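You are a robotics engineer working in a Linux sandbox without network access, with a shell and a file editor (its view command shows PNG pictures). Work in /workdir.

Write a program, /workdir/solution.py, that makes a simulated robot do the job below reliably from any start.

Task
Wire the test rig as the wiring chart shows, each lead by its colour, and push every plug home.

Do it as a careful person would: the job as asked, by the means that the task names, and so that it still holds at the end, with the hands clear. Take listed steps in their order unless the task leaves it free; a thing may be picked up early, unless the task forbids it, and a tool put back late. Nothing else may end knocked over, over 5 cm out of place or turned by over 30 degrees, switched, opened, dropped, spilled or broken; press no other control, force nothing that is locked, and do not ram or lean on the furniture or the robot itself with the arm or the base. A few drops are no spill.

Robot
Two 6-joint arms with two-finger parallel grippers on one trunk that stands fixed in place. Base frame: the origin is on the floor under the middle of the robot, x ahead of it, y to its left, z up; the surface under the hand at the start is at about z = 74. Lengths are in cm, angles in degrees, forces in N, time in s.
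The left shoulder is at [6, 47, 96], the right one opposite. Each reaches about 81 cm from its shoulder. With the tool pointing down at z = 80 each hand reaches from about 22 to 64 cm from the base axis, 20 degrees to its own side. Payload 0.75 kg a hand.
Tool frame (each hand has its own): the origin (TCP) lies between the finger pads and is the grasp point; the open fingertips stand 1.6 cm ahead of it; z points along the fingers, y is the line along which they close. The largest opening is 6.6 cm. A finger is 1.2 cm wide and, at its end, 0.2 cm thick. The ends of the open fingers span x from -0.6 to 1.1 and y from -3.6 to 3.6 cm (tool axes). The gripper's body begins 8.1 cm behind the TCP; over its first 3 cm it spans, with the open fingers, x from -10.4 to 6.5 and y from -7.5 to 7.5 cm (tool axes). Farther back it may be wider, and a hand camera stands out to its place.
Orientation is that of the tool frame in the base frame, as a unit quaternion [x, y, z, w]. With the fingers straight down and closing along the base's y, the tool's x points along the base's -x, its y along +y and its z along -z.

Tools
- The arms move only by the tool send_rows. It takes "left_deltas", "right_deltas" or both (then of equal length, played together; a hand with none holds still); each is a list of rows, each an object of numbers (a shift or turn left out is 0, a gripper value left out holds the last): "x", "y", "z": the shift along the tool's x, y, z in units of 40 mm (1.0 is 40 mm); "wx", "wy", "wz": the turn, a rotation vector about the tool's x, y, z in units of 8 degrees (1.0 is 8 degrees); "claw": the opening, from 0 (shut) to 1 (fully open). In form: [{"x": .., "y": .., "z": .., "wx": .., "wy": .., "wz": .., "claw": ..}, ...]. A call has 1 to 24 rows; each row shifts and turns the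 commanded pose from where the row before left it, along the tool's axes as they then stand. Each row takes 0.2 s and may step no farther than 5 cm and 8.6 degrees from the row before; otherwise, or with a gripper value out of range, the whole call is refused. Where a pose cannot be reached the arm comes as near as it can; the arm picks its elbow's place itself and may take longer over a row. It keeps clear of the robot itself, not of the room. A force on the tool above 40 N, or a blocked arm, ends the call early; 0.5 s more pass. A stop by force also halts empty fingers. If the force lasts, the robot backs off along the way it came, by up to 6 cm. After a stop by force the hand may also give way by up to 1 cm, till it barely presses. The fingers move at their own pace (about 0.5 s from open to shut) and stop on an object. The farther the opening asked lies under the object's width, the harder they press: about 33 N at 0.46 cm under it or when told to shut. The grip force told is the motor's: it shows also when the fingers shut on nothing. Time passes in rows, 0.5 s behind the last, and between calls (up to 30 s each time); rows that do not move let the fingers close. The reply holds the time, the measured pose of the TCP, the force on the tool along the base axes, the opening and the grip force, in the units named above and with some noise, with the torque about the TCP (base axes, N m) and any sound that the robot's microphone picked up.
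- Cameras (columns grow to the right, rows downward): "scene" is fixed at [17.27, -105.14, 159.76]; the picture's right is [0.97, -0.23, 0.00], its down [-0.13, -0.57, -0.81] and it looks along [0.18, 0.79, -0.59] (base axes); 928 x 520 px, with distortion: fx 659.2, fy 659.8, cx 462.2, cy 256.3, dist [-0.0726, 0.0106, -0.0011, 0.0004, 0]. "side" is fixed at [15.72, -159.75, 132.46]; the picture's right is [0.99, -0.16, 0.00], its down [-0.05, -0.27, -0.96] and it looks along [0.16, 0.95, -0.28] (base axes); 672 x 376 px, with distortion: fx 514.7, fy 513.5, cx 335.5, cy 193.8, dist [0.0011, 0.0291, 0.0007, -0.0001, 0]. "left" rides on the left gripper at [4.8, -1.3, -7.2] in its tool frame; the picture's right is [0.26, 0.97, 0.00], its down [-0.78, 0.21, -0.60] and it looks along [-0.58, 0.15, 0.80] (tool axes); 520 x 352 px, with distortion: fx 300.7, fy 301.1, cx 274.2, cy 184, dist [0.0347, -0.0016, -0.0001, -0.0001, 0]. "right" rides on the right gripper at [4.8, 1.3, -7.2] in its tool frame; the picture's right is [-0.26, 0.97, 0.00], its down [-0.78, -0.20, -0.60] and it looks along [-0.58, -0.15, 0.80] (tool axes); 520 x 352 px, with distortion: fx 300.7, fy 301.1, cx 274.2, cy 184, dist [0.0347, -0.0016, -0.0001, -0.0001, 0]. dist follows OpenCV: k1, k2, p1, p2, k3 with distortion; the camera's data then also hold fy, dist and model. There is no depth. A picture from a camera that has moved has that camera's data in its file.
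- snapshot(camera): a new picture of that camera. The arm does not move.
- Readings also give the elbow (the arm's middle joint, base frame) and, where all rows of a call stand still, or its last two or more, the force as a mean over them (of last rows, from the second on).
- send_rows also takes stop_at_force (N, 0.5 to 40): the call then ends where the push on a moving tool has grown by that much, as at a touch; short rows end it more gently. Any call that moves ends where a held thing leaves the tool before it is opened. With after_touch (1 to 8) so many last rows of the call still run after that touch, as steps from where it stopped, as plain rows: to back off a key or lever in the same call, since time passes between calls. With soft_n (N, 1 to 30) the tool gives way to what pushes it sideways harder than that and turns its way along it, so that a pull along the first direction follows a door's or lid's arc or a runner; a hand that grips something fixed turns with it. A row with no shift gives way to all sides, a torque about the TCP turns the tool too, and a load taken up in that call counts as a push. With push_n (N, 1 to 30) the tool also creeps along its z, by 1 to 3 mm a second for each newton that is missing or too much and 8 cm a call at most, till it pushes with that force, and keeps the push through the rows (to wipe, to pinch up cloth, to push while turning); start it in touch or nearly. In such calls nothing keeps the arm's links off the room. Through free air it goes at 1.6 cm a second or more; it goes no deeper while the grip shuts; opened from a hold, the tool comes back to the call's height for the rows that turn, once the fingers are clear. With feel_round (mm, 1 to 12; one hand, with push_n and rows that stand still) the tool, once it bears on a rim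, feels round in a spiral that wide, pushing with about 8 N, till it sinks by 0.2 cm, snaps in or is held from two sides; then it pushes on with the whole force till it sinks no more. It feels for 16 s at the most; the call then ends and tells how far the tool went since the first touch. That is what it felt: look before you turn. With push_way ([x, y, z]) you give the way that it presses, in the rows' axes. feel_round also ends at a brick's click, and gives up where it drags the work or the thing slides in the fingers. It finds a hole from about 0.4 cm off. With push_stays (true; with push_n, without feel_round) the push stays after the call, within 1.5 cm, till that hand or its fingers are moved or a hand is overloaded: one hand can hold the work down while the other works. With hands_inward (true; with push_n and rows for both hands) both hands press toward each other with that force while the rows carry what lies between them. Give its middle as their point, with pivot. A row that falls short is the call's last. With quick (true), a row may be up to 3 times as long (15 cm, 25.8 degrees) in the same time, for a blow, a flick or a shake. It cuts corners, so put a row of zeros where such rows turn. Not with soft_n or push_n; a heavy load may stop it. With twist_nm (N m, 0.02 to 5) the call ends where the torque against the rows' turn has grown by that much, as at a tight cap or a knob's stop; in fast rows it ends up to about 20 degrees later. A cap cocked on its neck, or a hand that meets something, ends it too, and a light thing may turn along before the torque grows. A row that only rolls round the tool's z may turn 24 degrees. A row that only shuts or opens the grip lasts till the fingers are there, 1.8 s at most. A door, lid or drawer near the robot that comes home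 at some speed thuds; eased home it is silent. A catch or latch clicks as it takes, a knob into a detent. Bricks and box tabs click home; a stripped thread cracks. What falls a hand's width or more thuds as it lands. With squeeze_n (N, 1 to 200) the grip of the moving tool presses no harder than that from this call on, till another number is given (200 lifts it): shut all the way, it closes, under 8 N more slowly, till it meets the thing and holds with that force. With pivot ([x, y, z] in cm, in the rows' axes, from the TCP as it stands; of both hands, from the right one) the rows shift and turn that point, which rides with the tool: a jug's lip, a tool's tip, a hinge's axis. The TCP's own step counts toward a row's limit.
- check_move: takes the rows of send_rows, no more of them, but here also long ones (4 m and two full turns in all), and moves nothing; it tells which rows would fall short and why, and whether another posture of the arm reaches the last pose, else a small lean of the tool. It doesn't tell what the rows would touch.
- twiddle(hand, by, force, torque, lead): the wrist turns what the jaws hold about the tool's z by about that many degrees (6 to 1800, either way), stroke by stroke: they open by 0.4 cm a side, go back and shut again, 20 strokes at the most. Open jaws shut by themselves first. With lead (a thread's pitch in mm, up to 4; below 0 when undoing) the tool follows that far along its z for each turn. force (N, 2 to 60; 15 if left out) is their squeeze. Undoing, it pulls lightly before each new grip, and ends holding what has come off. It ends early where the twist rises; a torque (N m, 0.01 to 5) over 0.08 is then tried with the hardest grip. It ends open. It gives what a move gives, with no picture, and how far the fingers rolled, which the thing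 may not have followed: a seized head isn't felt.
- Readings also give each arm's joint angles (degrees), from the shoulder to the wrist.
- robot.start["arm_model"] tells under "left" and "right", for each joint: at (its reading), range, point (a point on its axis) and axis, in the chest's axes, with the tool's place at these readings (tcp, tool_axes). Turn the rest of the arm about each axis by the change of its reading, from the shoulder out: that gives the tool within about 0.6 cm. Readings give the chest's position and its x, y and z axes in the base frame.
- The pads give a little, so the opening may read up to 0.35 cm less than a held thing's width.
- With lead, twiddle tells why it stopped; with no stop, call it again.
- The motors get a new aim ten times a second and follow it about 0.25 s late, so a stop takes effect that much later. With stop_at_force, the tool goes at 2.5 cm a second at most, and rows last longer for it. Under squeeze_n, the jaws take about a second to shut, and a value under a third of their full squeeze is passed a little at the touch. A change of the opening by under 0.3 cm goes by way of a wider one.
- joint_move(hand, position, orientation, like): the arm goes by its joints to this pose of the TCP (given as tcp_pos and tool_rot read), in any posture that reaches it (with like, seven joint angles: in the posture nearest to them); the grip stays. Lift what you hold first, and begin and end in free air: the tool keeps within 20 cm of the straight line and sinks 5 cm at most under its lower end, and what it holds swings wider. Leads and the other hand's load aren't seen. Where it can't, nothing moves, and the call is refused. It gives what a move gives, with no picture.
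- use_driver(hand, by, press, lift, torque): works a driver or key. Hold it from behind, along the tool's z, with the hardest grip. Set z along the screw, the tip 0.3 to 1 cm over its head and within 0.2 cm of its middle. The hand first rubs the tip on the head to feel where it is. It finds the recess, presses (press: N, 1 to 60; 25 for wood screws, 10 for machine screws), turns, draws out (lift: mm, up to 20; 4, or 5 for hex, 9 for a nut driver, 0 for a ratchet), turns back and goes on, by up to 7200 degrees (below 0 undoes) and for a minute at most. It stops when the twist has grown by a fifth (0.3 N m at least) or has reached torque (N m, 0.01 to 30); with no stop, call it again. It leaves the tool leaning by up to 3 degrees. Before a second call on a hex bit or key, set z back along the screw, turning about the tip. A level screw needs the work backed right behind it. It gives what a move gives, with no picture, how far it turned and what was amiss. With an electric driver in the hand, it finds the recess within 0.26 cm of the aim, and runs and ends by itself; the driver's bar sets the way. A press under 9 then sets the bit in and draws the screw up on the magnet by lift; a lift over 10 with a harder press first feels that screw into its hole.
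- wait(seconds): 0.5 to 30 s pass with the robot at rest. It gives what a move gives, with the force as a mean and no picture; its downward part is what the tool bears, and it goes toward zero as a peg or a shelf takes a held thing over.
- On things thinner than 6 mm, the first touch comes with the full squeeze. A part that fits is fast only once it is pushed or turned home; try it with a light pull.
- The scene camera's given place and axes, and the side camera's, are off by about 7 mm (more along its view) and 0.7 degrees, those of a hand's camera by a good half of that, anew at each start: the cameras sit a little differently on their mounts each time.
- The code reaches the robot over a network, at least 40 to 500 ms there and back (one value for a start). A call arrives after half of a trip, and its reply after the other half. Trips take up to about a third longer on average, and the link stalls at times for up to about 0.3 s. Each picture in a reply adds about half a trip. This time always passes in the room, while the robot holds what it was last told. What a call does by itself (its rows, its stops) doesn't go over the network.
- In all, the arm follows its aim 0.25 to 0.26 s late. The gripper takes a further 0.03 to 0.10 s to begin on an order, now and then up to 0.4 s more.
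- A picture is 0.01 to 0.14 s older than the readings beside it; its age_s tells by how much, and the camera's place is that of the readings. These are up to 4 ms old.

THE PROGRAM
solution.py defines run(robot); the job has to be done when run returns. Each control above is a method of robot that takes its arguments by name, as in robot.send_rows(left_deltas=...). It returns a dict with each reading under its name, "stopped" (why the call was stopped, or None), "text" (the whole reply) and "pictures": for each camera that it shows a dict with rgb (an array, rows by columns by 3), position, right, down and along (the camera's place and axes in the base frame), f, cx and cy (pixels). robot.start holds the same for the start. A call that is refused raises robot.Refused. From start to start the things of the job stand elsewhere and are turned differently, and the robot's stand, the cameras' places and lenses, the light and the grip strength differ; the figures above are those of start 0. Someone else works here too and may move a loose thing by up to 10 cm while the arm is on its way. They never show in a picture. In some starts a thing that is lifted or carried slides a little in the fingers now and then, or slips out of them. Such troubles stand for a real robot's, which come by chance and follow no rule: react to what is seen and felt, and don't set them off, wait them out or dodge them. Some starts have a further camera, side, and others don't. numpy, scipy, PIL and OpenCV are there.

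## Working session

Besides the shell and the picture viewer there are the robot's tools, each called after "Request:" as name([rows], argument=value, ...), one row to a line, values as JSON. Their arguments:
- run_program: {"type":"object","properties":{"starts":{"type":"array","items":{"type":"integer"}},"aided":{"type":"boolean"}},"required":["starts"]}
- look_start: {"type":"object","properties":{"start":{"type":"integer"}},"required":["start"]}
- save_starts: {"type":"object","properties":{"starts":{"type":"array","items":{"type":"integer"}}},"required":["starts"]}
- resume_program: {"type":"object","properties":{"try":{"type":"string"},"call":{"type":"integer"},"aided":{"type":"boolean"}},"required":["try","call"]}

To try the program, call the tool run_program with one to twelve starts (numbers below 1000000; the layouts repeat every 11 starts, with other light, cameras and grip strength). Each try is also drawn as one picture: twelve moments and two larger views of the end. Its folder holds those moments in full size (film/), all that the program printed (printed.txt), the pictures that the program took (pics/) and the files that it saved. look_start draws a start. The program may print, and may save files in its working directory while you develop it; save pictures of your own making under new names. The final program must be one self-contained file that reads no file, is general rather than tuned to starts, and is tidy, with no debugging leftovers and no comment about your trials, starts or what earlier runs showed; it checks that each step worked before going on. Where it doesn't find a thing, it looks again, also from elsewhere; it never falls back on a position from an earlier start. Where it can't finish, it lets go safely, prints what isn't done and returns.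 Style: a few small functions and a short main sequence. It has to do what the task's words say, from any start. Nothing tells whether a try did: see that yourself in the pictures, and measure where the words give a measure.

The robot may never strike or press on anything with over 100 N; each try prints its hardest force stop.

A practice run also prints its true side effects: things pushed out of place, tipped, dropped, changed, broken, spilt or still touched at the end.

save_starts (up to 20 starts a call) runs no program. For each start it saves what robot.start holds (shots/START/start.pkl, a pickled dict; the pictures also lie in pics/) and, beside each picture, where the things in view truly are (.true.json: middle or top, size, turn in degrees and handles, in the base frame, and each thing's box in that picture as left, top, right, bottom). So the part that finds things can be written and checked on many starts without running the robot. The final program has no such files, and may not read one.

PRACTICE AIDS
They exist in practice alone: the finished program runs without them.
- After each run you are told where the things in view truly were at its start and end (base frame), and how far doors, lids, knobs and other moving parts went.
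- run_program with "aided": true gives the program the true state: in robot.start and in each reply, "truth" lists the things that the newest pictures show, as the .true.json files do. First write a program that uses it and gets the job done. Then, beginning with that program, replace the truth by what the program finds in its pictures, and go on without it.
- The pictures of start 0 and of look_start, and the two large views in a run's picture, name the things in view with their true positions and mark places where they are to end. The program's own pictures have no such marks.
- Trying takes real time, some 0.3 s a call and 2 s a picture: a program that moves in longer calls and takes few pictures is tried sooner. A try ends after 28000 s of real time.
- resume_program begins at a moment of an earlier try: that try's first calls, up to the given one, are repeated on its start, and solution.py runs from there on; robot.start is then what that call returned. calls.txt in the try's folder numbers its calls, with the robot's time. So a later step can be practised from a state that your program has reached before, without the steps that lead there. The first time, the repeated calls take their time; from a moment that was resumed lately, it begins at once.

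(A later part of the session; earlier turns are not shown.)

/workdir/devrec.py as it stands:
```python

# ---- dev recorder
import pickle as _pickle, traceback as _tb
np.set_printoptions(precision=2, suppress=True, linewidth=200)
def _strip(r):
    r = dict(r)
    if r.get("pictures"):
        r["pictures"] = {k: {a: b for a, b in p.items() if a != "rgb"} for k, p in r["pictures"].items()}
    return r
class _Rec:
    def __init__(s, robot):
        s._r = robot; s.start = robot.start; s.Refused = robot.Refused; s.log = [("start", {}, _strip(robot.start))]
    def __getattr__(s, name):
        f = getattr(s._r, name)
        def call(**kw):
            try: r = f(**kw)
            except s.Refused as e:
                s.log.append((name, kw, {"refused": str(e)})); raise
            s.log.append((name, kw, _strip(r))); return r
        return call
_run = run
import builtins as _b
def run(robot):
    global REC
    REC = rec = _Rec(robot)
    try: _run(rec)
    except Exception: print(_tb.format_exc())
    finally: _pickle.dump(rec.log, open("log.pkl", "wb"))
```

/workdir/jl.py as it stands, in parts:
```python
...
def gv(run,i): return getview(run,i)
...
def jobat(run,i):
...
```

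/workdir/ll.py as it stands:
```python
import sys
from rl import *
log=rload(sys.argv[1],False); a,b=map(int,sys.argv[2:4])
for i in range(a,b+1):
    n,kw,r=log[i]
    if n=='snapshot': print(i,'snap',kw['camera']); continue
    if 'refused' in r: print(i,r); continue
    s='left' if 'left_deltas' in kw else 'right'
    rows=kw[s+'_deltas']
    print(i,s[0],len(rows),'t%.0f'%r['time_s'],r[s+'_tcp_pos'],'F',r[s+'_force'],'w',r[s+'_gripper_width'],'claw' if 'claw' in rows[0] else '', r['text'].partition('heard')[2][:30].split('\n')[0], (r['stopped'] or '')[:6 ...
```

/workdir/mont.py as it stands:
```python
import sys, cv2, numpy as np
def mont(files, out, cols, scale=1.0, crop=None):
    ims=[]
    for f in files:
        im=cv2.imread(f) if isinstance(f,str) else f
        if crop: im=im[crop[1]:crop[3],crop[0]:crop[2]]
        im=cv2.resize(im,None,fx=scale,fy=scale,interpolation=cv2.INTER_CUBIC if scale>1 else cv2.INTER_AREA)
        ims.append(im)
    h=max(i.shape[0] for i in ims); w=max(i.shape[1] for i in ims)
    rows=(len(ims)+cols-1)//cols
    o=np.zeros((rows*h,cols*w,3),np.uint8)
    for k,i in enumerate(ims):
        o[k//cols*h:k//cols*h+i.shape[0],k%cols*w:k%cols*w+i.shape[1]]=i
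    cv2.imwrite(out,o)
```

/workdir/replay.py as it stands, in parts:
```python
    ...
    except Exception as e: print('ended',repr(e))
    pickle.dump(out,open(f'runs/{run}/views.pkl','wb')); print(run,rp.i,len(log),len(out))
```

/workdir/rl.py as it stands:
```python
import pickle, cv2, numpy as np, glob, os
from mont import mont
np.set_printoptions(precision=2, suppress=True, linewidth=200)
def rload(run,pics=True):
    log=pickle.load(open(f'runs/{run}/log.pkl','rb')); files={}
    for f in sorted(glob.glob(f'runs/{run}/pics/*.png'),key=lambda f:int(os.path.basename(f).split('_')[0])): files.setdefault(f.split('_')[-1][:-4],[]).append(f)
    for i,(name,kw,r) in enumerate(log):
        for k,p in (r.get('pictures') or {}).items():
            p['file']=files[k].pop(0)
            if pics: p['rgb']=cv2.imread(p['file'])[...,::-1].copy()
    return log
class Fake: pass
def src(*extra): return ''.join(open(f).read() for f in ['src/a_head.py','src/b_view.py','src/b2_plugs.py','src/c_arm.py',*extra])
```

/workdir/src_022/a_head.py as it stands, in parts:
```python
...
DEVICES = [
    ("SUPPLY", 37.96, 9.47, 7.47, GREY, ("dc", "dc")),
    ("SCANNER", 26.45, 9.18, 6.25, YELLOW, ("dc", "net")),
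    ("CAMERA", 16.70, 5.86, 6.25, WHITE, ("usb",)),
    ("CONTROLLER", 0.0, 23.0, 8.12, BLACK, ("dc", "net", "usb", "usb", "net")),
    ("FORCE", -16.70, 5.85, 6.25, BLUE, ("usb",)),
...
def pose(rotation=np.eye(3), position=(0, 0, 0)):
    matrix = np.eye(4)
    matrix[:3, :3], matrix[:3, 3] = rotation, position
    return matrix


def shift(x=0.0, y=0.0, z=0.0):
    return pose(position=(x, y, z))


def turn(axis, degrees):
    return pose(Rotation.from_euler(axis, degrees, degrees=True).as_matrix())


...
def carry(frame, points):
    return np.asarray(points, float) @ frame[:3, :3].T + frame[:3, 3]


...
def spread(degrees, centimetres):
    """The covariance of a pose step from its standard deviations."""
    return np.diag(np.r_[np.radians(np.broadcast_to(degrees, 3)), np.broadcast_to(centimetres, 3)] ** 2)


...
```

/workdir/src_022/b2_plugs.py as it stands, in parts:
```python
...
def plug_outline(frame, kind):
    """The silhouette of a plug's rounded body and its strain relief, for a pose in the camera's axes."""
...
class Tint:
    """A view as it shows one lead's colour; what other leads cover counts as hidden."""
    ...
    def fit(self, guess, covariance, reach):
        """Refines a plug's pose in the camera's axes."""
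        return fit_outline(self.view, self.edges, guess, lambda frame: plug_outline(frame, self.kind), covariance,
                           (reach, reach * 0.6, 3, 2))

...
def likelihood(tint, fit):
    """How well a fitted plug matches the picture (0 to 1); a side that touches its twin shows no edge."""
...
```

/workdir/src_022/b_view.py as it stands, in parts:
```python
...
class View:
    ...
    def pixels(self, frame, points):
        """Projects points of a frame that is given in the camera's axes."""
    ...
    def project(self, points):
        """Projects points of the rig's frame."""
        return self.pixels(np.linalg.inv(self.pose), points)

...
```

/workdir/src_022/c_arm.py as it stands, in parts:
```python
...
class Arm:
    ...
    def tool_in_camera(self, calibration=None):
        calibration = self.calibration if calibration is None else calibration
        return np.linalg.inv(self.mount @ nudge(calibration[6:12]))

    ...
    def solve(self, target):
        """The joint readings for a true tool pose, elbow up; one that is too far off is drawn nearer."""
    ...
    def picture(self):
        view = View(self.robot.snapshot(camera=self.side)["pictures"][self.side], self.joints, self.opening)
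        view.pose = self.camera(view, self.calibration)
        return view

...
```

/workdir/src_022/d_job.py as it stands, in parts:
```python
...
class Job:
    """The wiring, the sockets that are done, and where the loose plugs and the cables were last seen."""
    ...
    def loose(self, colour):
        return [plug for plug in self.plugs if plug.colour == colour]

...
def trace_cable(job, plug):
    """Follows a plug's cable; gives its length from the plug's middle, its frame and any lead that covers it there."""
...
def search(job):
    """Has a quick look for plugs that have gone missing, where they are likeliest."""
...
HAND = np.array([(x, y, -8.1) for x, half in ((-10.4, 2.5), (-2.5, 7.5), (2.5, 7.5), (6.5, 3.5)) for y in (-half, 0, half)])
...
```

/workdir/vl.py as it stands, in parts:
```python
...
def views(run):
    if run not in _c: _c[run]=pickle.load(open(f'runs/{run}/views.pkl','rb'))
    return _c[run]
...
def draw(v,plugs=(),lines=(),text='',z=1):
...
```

```bash
cd /workdir && (time python replay.py 022_start24:1100 022_start26:700 022_start27:950 022_start29:950 022_start30:1200 022_start32:900 022_start22:750 022_start23 022_start25 022_start28 022_start31) > replay.out 2>&1 &
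sleep 1; ls /workdir/runs/022_start22 /workdir/runs/022_start22/film
```

```text
/workdir/runs/022_start22:
calls.txt
film
film.png
log.pkl
notes.txt
pics
printed.txt
solution.py

/workdir/runs/022_start22/film:
00_0s.png
01_38s.png
02_78s.png
03_116s.png
04_170s.png
05_236s.png
06_326s.png
07_447s.png
08_619s.png
09_727s.png
10_851s.png
11_994s.png
```

```bash
cd /workdir && cat replay.out; cat > sq.py <<'E'
"""python sq.py cols scale RUN:i,j,... : the last look before each of these calls, upright, with the planned grip if a DO is there"""
from jl import *
import sys,re
cols=int(sys.argv[1]); sc=float(sys.argv[2]); ims=[]
for a in sys.argv[3:]:
    run,ii=a.split(':'); run=run if '_' in run else sorted(glob.glob(f'runs/*_start{run}'))[-1][5:]; V=views(run)
    dos={int(l.split()[0]):l for l in open(f'runs/{run}/notes.txt') if l.split()[1:2]==['DO']}
    for i in map(int,ii.split(',')):
        k=max(k for k in V if k<=i and V[k]['kind']=='look'); v=gv(run,k); lines=[]; txt=run.split('start')[1]
        if i in dos:
            m=re.search(r'DO \w+ \((\S+) (\d+) (\w+)\) (\w+) (\w+) (\S+) (\w+) \[\s*(\S+)\s+(\S+)\s+(\S+?)\s*\] (\S+)',dos[i]); al=float(m[1]); xy=np.array([float(m[8]),float(m[9])])
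            txt+=f' {m[7][:2]} {al:.1f} {m[4][0]}{m[5][0]} {m[6]}'; foot=shift(*xy)@turn('z',float(m[11]))
            if al<-1.4:
                job=jobat(run,i); p=min(job.loose(m[7]),key=lambda p:np.linalg.norm(p.pose[:2,3]-xy))
                foot=min(trace_cable(job,p),key=lambda t:abs(t[0]+al))[1]@shift(-al)
            lines=[carry(foot,[(al,y,0.3) for y in (-1,1)])]
        ims.append(draw(v,[],lines,txt))
mont(ims,'v/a.png',cols,sc)
E
sed -i '1s/^/import glob\n/' sq.py; python - <<'E'
import cv2,glob
from mont import mont
ims=[]
for s in range(22,33):
    f=sorted(glob.glob(f'/workdir/runs/022_start{s}/film/*.png'))[-1]; im=cv2.imread(f); print(im.shape,end=' ')
    ims.append(im)
cv2.imwrite('/workdir/v/a.png',ims[4])
E
```

```text
(400, 640, 3) (400, 640, 3) (400, 640, 3) (400, 640, 3) (400, 640, 3) (400, 640, 3) (400, 640, 3) (400, 640, 3) (400, 640, 3) (400, 640, 3) (400, 640, 3) 
```

View /workdir/runs/022_start26/film.png

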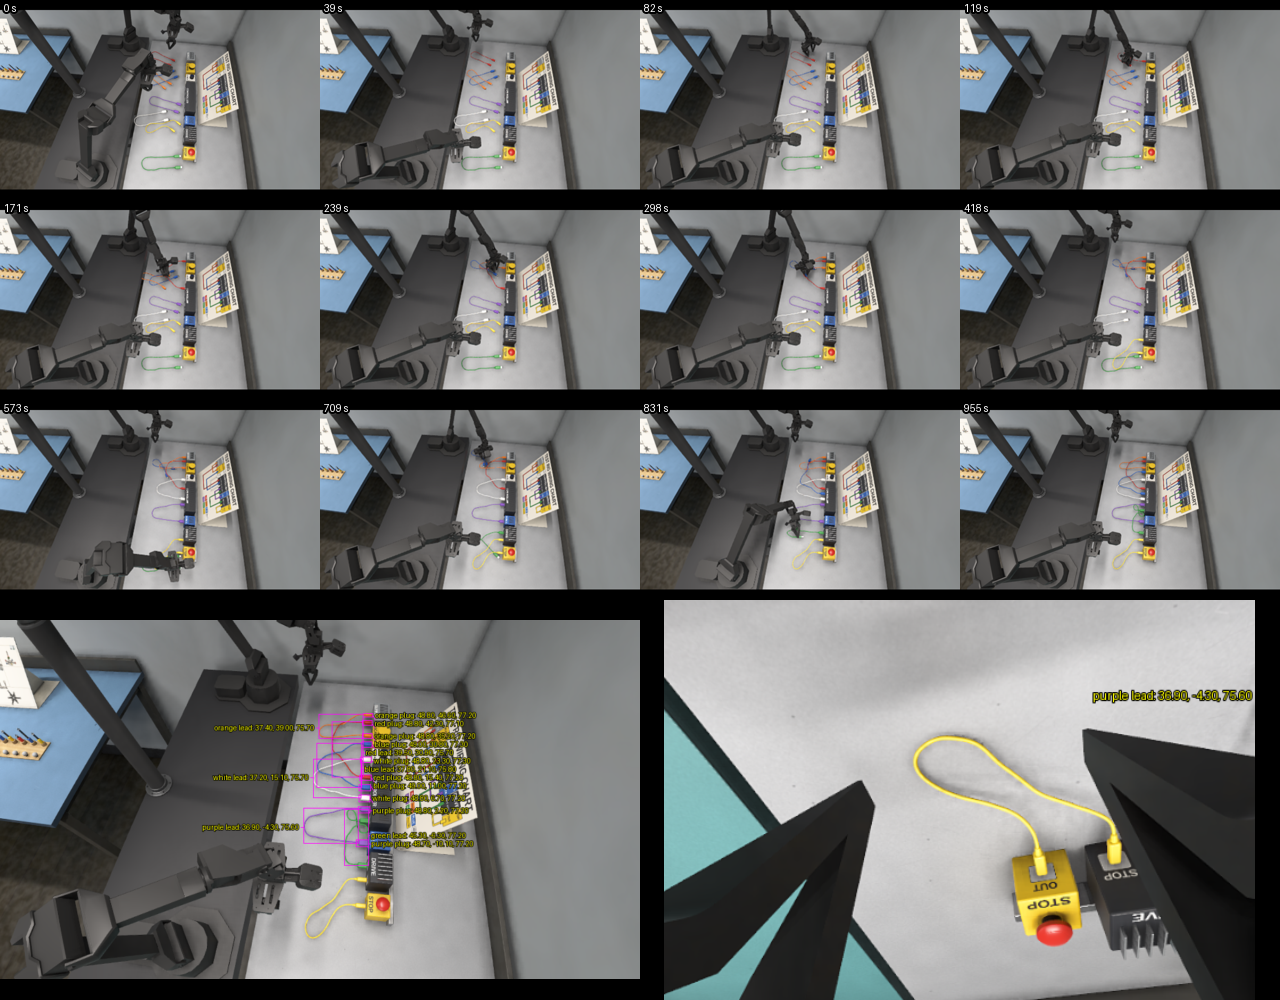

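```bash
cd /workdir && sleep 560; cat replay.out
```

```text
(no output)
```

```bash
cd /workdir && ls -la runs/022_start*/views.pkl; ps aux | grep replay | head -3; cat replay.out
```

```text
-rw-r--r-- 1 agent agent  886553 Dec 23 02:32 runs/022_start24/views.pkl
-rw-r--r-- 1 agent agent  503266 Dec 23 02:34 runs/022_start26/views.pkl
-rw-r--r-- 1 agent agent  894031 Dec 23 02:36 runs/022_start27/views.pkl
-rw-r--r-- 1 agent agent  782840 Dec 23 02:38 runs/022_start29/views.pkl
-rw-r--r-- 1 agent agent 1380290 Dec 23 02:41 runs/022_start30/views.pkl
agent     6961  0.0  0.0   4320  2616 ?        S    02:41   0:00 grep replay
```

```bash
cd /workdir && cat > devrec_add.py <<'E'
_VIEWS, _LOOKS = {}, []
def _state(job):
    return dict(done=[s.name for s in job.done],wiring={s.name:c for s,c in job.wiring.items()},setbacks={getattr(k,"name",k):v for k,v in job.setbacks.items()},views=_LOOKS[::-1][:30],
        plugs=[(p.colour,p.kind,p.pose,p.quality,p.view.picture['index']) for p in job.plugs],parked=[a.side for a in job.parked],
        arms=[dict(calibration=a.calibration,joints=a.joints,reported=a.reported,covariance=a.covariance,opening=a.opening) for a in job.arms])
_glance0, _look0 = Job.glance, Job.look
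def _glance(job,arm,*a,**k):
    pic,view=_glance0(job,arm,*a,**k); i=pic.picture['index']=len(REC.log)-1
    _VIEWS[i]=dict(pose=pic.pose,joints=pic.joints,opening=pic.opening,side=arm.side,tic=arm.tool_in_camera(),cal=arm.calibration,file=pic.picture.get('file'),lens={k:v for k,v in pic.picture.items() if k!='rgb'},kind='glance',**_state(job))
    return pic,view
def _look(job,arm,*a,**k):
    v=_look0(job,arm,*a,**k); i=len(REC.log)-1; _LOOKS.append(i); _VIEWS[i].update(_state(job),kind='look'); return v
Job.glance, Job.look = _glance, _look
E
cat devrec_add.py >> devrec.py; sed -i 's|    finally: _pickle.dump(rec.log, open("log.pkl", "wb"))|    finally: _pickle.dump(rec.log, open("log.pkl", "wb")); _pickle.dump(_VIEWS, open("views.pkl", "wb"))|' devrec.py; cat rl.py; python sq.py 4 .75 24:500,531,599,634,924,965 30:325,360 29:396,433,516,564 26:162,182,196,218
```

```text
import pickle, cv2, numpy as np, glob, os
from mont import mont
np.set_printoptions(precision=2, suppress=True, linewidth=200)
def rload(run,pics=True):
    log=pickle.load(open(f'runs/{run}/log.pkl','rb')); files={}
    for f in sorted(glob.glob(f'runs/{run}/pics/*.png'),key=lambda f:int(os.path.basename(f).split('_')[0])): files.setdefault(f.split('_')[-1][:-4],[]).append(f)
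    for i,(name,kw,r) in enumerate(log):
        for k,p in (r.get('pictures') or {}).items():
            p['file']=files[k].pop(0)
            if pics: p['rgb']=cv2.imread(p['file'])[...,::-1].copy()
    return log
class Fake: pass
def src(*extra): return ''.join(open(f).read() for f in ['src/a_head.py','src/b_view.py','src/b2_plugs.py','src/c_arm.py',*extra])
```

View /workdir/v/a.png

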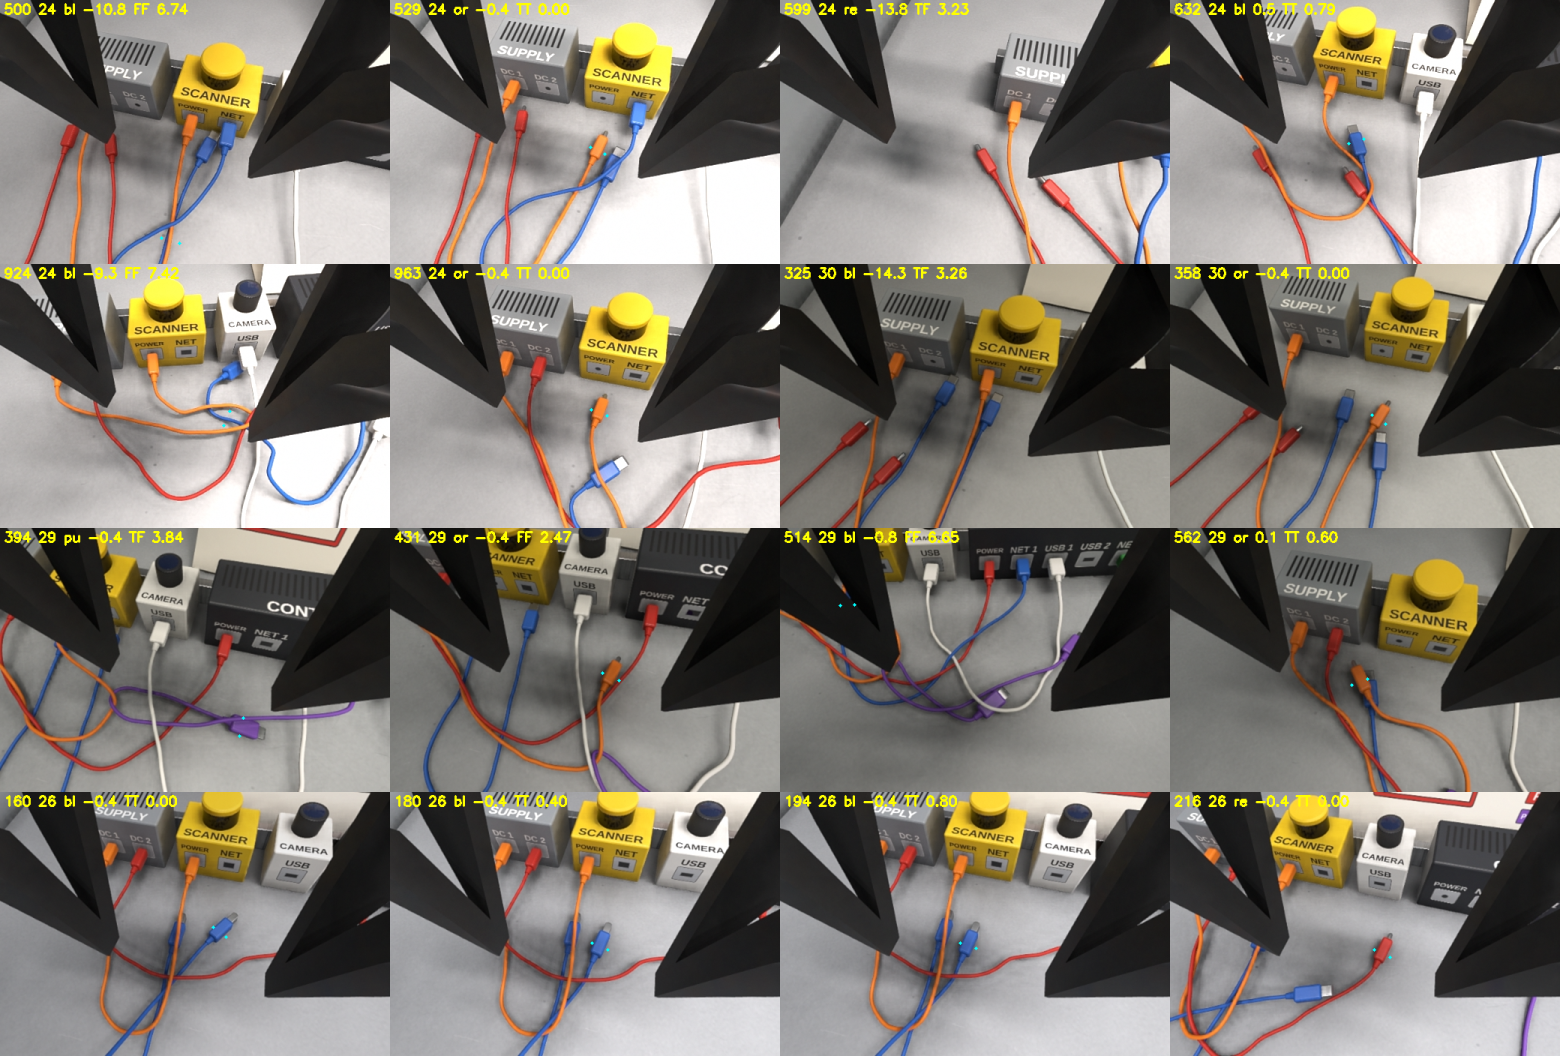

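```bash
cd /workdir && p(){ echo "== $1"; awk -v a=$2 -v b=$3 '$1>=a && $1<=b' runs/022_start$1/notes.txt | grep -vE " (regret|PLAN|seat|survey|reg) " | cut -c1-${4:-150}; }; p 24 171 195; p 30 187 196; p 30 259 270; p 29 269 290; p 32 170 180; p 22 143 160; p 24 391 408; for s in 24 26; do grep -h -B2 ROLL runs/022_start$s/notes.txt | grep -E "grip|ROLL" | awk '{printf("%s %s; ",$2,$3)}'; done
cat > sg.py <<'E'
"""python sg.py cols scale RUN:i,... : raw last snapshot at or before each call, upright"""
import sys,glob
from rl import *
ims=[]
for a in sys.argv[3:]:
    run,ii=a.split(':'); run=run if '_' in run else sorted(glob.glob(f'runs/*_start{run}'))[-1][5:]; log=rload(run,False)
    for i in map(int,ii.split(',')):
        while log[i][0]!='snapshot': i-=1
        im=cv2.imread(list(log[i][2]['pictures'].values())[0]['file'])[::-1,::-1].copy()
        cv2.putText(im,f'{run.split("start")[1]}:{i}',(4,22),0,0.8,(0,255,255),2); ims.append(im)
mont(ims,'v/a.png',int(sys.argv[1]),float(sys.argv[2]))
E
python sg.py 4 .75 24:171,173,391,393,401 30:187,189,259,261 29:269,271 32:170,172 22:143,151,183
```

```text
== 24
173 depth 0.51 [-3.19  6.72 -6.03 -0.51 -0.64  2.35]
173 DO left (-0.40 39 False) True True 0.40 white [-11.16 -11.2    3.25] -71.58 6.57
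177 down [ 0.03  0.17 -0.27] [-2.2  3.7  2.6]
178 grip 0.00 1.80 [0.7 0.2 2.9]
178 MISHAP the fingers shut on nothing
188 depth 0.52 [-1.5  24.96 -3.92 -0.07 -0.18  0.49]
188 DO right (-0.40 16 False) True False 2.40 white [-10.53 -11.39   1.4 ] -69.63 25.01
193 down [0.02 0.07 0.01] [1.9 0.5 3.1]
194 grip 0.00 1.80 [-3.1 -1.3  3. ]
194 MISHAP the fingers shut on nothing
== 30
189 depth 0.59 [ 0.36 38.14  1.8  -0.12 -0.26  0.4 ]
189 DO right (-0.40 26 False) True False 0.80 white [-10.   -12.59   1.3 ] -45.71 38.32
194 down [0.03 0.04 0.01] [2.1 2.8 2.5]
195 grip 0.01 1.80 [ 0.2 -1.1  2.2]
195 MISHAP the fingers shut on nothing
== 30
261 depth 0.60 [-2.41  1.53  0.53  0.09 -0.06 -0.02]
261 DO left (0.50 26 True) False False 4.19 purple [-4.25 -0.31  0.59] 173.51 1.55
265 down [ 0.06 -0.11  0.14] [-3.8  4.1  2.9]
266 grip 1.70 1.80 [-4.1  6.   3.2]
266 back
267 MISHAP stopped in row 6 (left hand): the force on the tool passed its limit at 40 N (the readings are from after the stop); the commanded pose is 
== 29
271 depth 0.80 [ 0.73 -0.13 -0.15 -0.1   0.11 -0.04]
271 DO right (-0.40 35 False) True True 0.00 green [ -2.95 -39.79   0.66] -57.81 -0.13
275 MISHAP stopped in row 3 (right hand): the force on the tool passed its limit at 40 N (the readings are from after the stop); the commanded pose is
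283 depth 0.85 [-3.65  0.77 -1.02 -0.05  0.07 -0.03]
283 DO right (-0.40 35 False) True True 1.20 green [ -2.94 -39.84   0.68] -58.54 0.74
287 MISHAP stopped in row 4 (right hand): the force on the tool passed its limit at 40 N (the readings are from after the stop); the commanded pose is
== 32
172 depth 0.68 [ 5.02 25.68 -2.71 -0.72 -0.08  1.11]
172 DO left (0.50 26 False) False False 5.57 orange [-5.93  9.29  1.75] -10.91 25.90
176 down [0.04 0.2  0.08] [-3.5  3.7  2.1]
177 grip 0.02 1.30 [-1.6  1.4  1.5]
177 MISHAP the fingers shut on nothing
== 22
143 depth 0.91 [ 2.62 -0.57  0.32 -0.07 -0.01  0.01]
143 DO right (-0.40 21 False) True True 0.00 yellow [ -3.1  -16.59   0.61] 18.37 -0.58
147 down [-0.17 -0.08 -0.17] [-0.7  0.6  4. ]
148 grip 1.10 1.20 [-2.1 -3.3  7.1]
148 back
151 held 0.74
151 hold [-0.14 -9.98  1.47] [-0.12 -0.02 -0.02] 1.10
157 MISS (0 0) [0.09 0.05 0.03] 6 [-0.05  0.15 -0.1 ] 8 [-0.04  0.18 -0.14]
== 24
393 depth 0.50 [ 2.06 -6.11  2.09  0.06  0.04  0.72]
393 DO left (-0.40 39 False) True True 4.00 white [-18.28 -15.13   1.62] -88.80 -6.18
397 down [ 0.09  0.23 -0.26] [0.9 0.2 2.9]
398 grip 1.67 1.80 [ 2.1 -0.4  3. ]
398 back
401 held 0.49
401 hold [-0.11 17.82 -0.22] [0.02 0.04 0.18] 1.68
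407 MISS (0 0) [-0.   -0.08  0.11] 6 [-0.03 -0.06 -0.03] 8 [-0.01 -0.12 -0.07]
PLAN 5; PLAN 6; PLAN 7; PLAN 9; PLAN 10; seat CONTROLLER; PLAN 11; PLAN 12; seat CONTROLLER; PLAN 16; PLAN 17; PLAN 18; seat CONTROLLER; seat CONTROLLER; PLAN 20; PLAN 21; seat CONTROLLER; PLAN 22; seat CONTROLLER; seat CONTROLLER; seat CONTROLLER; ROLL 1.28; grip 1.30; ROLL 1.30; grip 1.28; ROLL 1.28; grip 1.30; ROLL 1.30; PLAN 28; grip 1.28; ROLL 1.28; ROLL 1.29; grip 1.27; ROLL 1.27; PLAN 38; PLAN 39; seat CONTROLLER; seat CONTROLLER; seat CONTROLLER; PLAN 0; PLAN 1; PLAN 2; seat CONTROLLER; seat CONTROLLER; seat CONTROLLER; seat CONTROLLER; seat CONTROLLER; PLAN 5; seat CONTROLLER; seat CONTROLLER; seat CONTROLLER; seat CONTROLLER; seat CONTROLLER; seat CONTROLLER; seat CONTROLLER; PLAN 1; seat CONTROLLER; grip 1.29; ROLL 1.29; grip 1.27; ROLL 1.27; grip 1.30; ROLL 1.30; GONE CONTROLLER; PLAN 8; seat CONTROLLER; PLAN 12; seat CONTROLLER; PLAN 14; seat CONTROLLER; seat CONTROLLER; PLAN 15; PLAN 16; PLAN 21; PLAN 22; PLAN 23; seat CONTROLLER; seat CONTROLLER; PLAN 25; ROLL 1.89; PLAN 26; grip 1.98; ROLL 1.98; PLAN 28; seat CONTROLLER; seat CONTROLLER; seat CONTROLLER; seat CONTROLLER; seat CONTROLLER; 
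```

View /workdir/v/a.png

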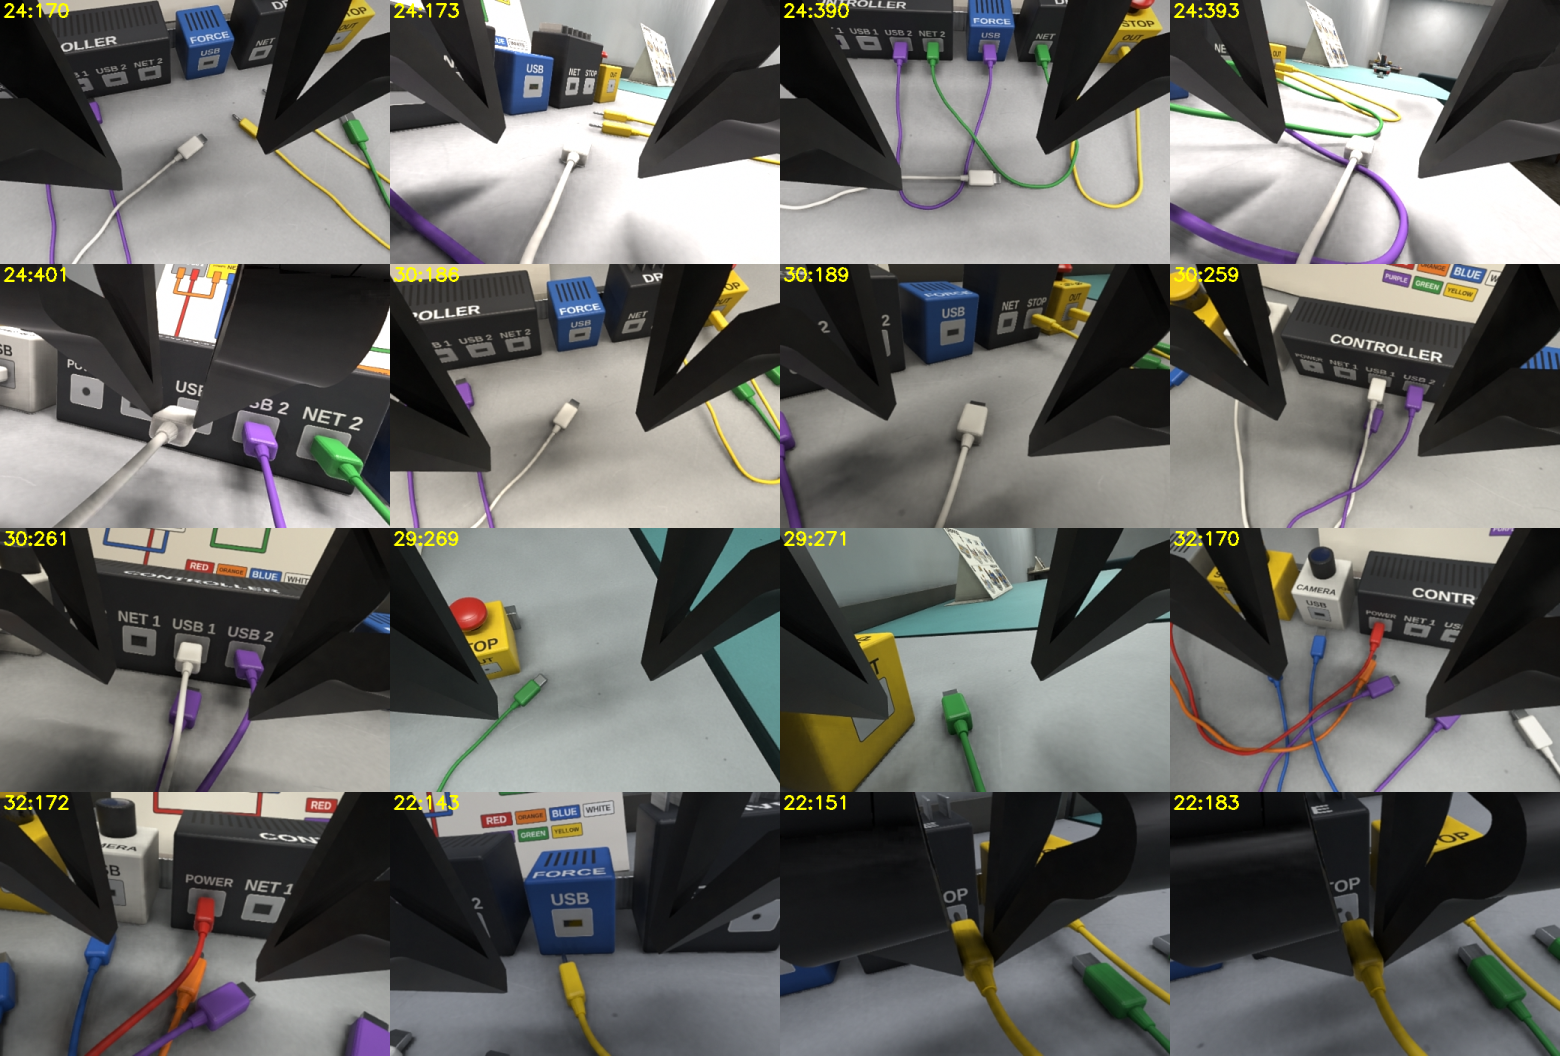

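```bash
cd /workdir && python ll.py 022_start29 273 276 | cut -c1-110; python ll.py 022_start29 285 288 | cut -c1-110; cat > t15.py <<'E'
from rl import *
from scipy.spatial.transform import Rotation as R
import re
for run in sorted(glob.glob('runs/02[02]_start*')):
    if run.endswith(('020_start7','020_start10')): continue
    L=[l.split() for l in open(run+'/notes.txt')]; log=None; out=[]
    for k,w in enumerate(L):
        if w[1:2]==['ROLL']:
            log=log or rload(run[5:],False); i=int(w[0])+1
            do=[x for x in L[:k] if x[1:2]==['DO']][-1]; col=[c for c in do if c in('green','blue','white','purple','red','orange')][0]
            r=log[i][2]; side=do[2]; M=R.from_quat(r[side+'_tool_rot']).as_matrix()
            nxt=[j for j in range(k,len(L)) if L[j][1:2]==['DO'] and col in L[j] and float(L[j][3].strip('('))>-1.4]
            g=[x[2] for x in L[nxt[0]:] if x[1:2]==['grip']][:1] if nxt else ''
            out.append(f"{w[0]}{col[:2]} {w[2]} roll{np.degrees(np.arcsin(M[2,1])):.0f}>{''.join(g)}")
    if out: print(run[5:],'; '.join(out))
E
python t15.py
```

```text
273 r 4 t406 [46.5, -33.12, 78.01] F [-0.6, 1.2, 5.6] w 2.67   
274 r 2 t408 [46.6, -33.05, 77.79] F [-14.3, -5.4, 21.4] w 2.67   
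275 r 6 t409 [46.51, -33.01, 77.77] F [-5.6, -1.4, 6.1] w 2.67   stopped in row 3 (right hand): the force on t
276 r 1 t410 [46.48, -32.99, 77.77] F [-0.9, -0.3, 2.5] w 4.08 claw  
285 r 3 t424 [46.59, -32.66, 78.47] F [-5.9, -3.8, 3.2] w 2.66   
286 r 4 t426 [46.57, -32.68, 77.7] F [-15.0, -3.9, 21.2] w 2.66   
287 r 6 t427 [46.49, -32.63, 77.67] F [-5.6, -1.7, 5.5] w 2.66   stopped in row 4 (right hand): the force on t
288 r 1 t429 [46.45, -32.61, 77.67] F [0.0, -0.7, 0.3] w 4.08 claw  
020_start1 517gr 1.27 roll60>1.31; 539gr 1.30 roll-54>1.50
020_start2 353pu 0.53 roll-57>1.71; 785wh 1.08 roll-35>1.70
020_start4 588gr 1.29 roll31>1.49
020_start5 561gr 1.29 roll54>1.50
020_start8 620re 1.60 roll59>1.18
022_start22 573gr 1.30 roll-56>1.48
022_start23 434gr 1.29 roll-52>1.48
022_start24 657bl 1.28 roll55>1.30; 671bl 1.30 roll42>1.28; 685bl 1.28 roll41>1.30; 699bl 1.30 roll42>1.28; 715bl 1.28 roll54>1.29; 730bl 1.29 roll41>1.27; 744bl 1.27 roll0>
022_start26 168bl 1.29 roll56>1.27; 188bl 1.27 roll43>1.30; 202bl 1.30 roll-41>0.03; 569gr 1.89 roll-56>1.98; 583gr 1.98 roll44>1.50
022_start27 701gr 1.29 roll-56>1.29; 761gr 1.29 roll-2>1.49; 857gr 1.31 roll-2>1.90; 886gr 1.90 roll-32>1.53
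022_start29 884pu 1.92 roll4>1.67
022_start30 310gr 1.33 roll-55>1.50; 1026wh 1.90 roll-43>1.90; 1044wh 1.90 roll3>1.70
```

```bash
cd /workdir && cat > t16.py <<'E'
from jl import *
ims=[]
for run,i in (('022_start29',269),('022_start29',9),('022_start29',33),('022_start24',500),('022_start24',632),('022_start26',160)):
    v=gv(run,max(i,min(views(run)))); im=v.picture['rgb'][...,::-1].copy(); im=cv2.resize(im,None,fx=1.5,fy=1.5)
    for name,m,w,h,_,_ in DEVICES:
        for x in (0,3):
          for z in range(6,12):
            p=(v.project(np.array([[x,m,z]]))[0]*1.5).astype(int); cv2.circle(im,tuple(map(int,p)),2,(255,0,255) if z%2 else (0,255,0),-1)
    ims.append(im[::-1,::-1])
mont(ims,'v/a.png',3,.66)
E
python t16.py
```

```text
(no output)
```

View /workdir/v/a.png

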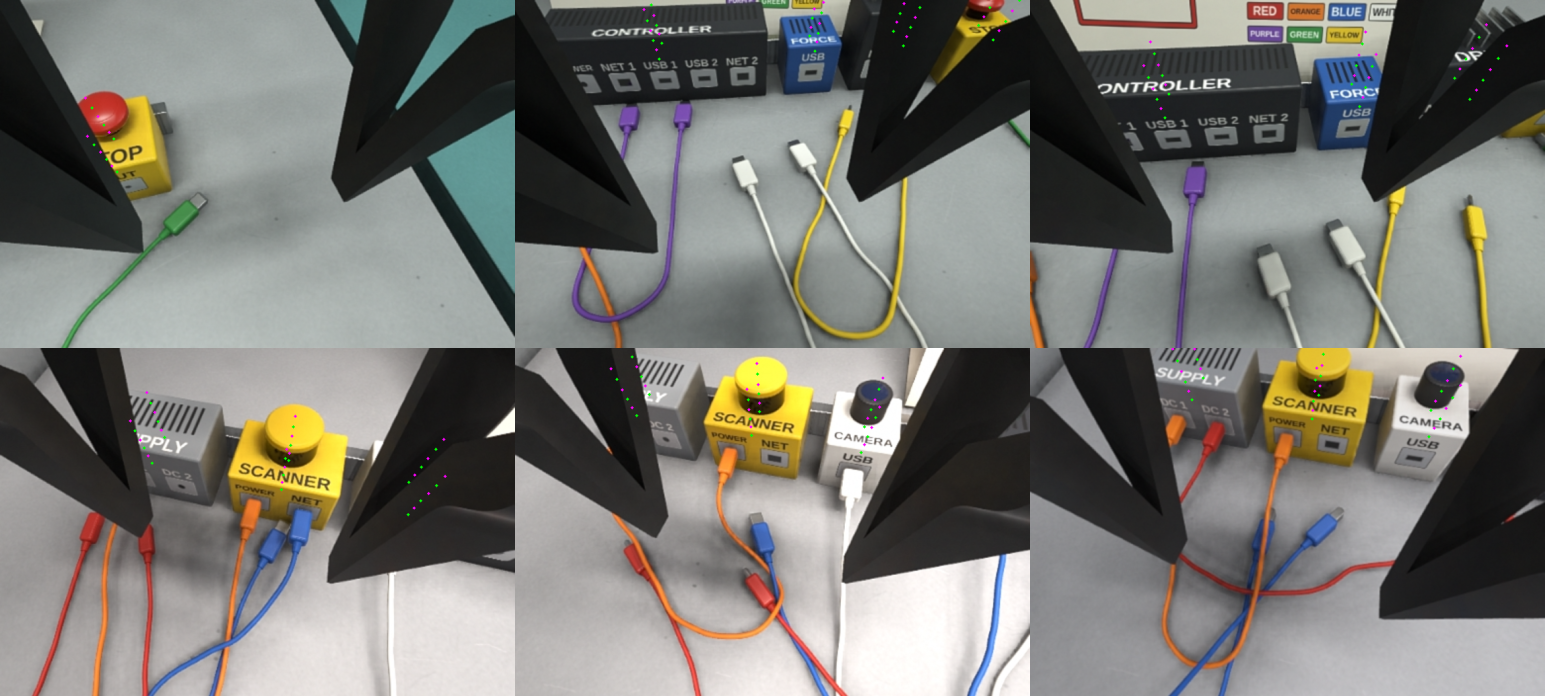

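```bash
cd /workdir
cat > t17.py <<'E'
from jl import *
import glob,re
rows=[];ims=[]
for run in sorted(glob.glob('runs/022_start*')+glob.glob('runs/020_start*')):
    run=run[5:]
    if not os.path.exists(f'runs/{run}/views.pkl'): continue
    V=views(run); L=[l for l in open(f'runs/{run}/notes.txt')]
    for k,l in enumerate(L):
        w=l.split()
        if w[1:2]==['depth'] and int(w[0]) in V and k+1<len(L) and ' white ' in L[k+1] and ' DO ' in L[k+1]:
            i=int(w[0]); d=V[i]; m=re.search(r'white \[\s*(\S+)\s+(\S+)\s+(\S+?)\s*\]',L[k+1]); xy=np.array([float(m[1]),float(m[2])])
            c,kind,p,q,j=min([x for x in d['plugs'] if x[0]=='white'],key=lambda x:np.linalg.norm(x[2][:2,3]-xy))
            g=[x.split()[2] for x in L[k:k+6] if x.split()[1:2]==['grip']]
            rows.append((run,i,p,q,j,float(w[2]),float(m[3]),g[0] if g else '-'))
pickle.dump(rows,open('white.pkl','wb'))
print(len(rows),' '.join(f'{r[0][9:]}:{r[1]} q{r[3]:.2f} d{r[5]:.2f} z{r[6]:.1f} g{r[7]};' for r in rows if r[5]<0.7 or r[6]>0.9))
for run,i,p,q,j,*_ in sorted(rows,key=lambda r:r[5])[:12]:
    v=gv(run,i); t=Tint(v,'white','usb'); fit=t.fit(np.linalg.solve(v.pose,p),spread((4,4,6),(0.25,0.25,0.06)),7)
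    im=cv2.resize(v.picture['rgb'][...,::-1],None,fx=3,fy=3,interpolation=cv2.INTER_CUBIC)
    for f,col in ((np.linalg.solve(v.pose,p),(0,0,255)),(fit.pose,(0,200,0))):
        for x,y in (v.pixels(f,plug_outline(f,'usb').points)+.5)*3: cv2.circle(im,(int(x),int(y)),2,col,-1)
    x,y=((v.project(p[:3,3])+.5)*3).astype(int); im=im[max(y-170,0):y+170,max(x-170,0):x+170][::-1,::-1].copy(); cv2.putText(im,f'{run[9:]}:{i} {likelihood(t,fit):.2f}',(4,22),0,.8,(0,0,0),2); ims.append(im)
mont(ims,'v/a.png',6,.75)
E
python t17.py; cat replay.out
```

```text
70 0:226 q0.73 d0.66 z0.9 g1.69; 1:231 q0.74 d0.49 z1.1 g1.69; 1:247 q0.57 d0.59 z0.8 g1.68; 2:158 q0.71 d0.63 z0.9 g1.69; 6:174 q0.67 d0.60 z1.2 g1.68; 6:190 q0.69 d0.64 z0.9 g1.70; 22:333 q0.73 d0.68 z0.9 g1.71; 24:130 q0.77 d0.59 z0.6 g1.66; 24:157 q0.66 d0.67 z1.2 g1.70; 24:173 q0.52 d0.51 z3.2 g0.00; 24:188 q0.65 d0.52 z1.4 g0.00; 24:277 q0.49 d0.53 z4.1 g0.01; 24:393 q0.45 d0.50 z1.6 g1.67; 24:988 q0.71 d0.61 z0.9 g1.71; 29:220 q0.70 d0.67 z0.9 g1.68; 30:189 q0.47 d0.59 z1.3 g0.01; 30:1019 q0.60 d0.68 z0.6 g1.90;
```

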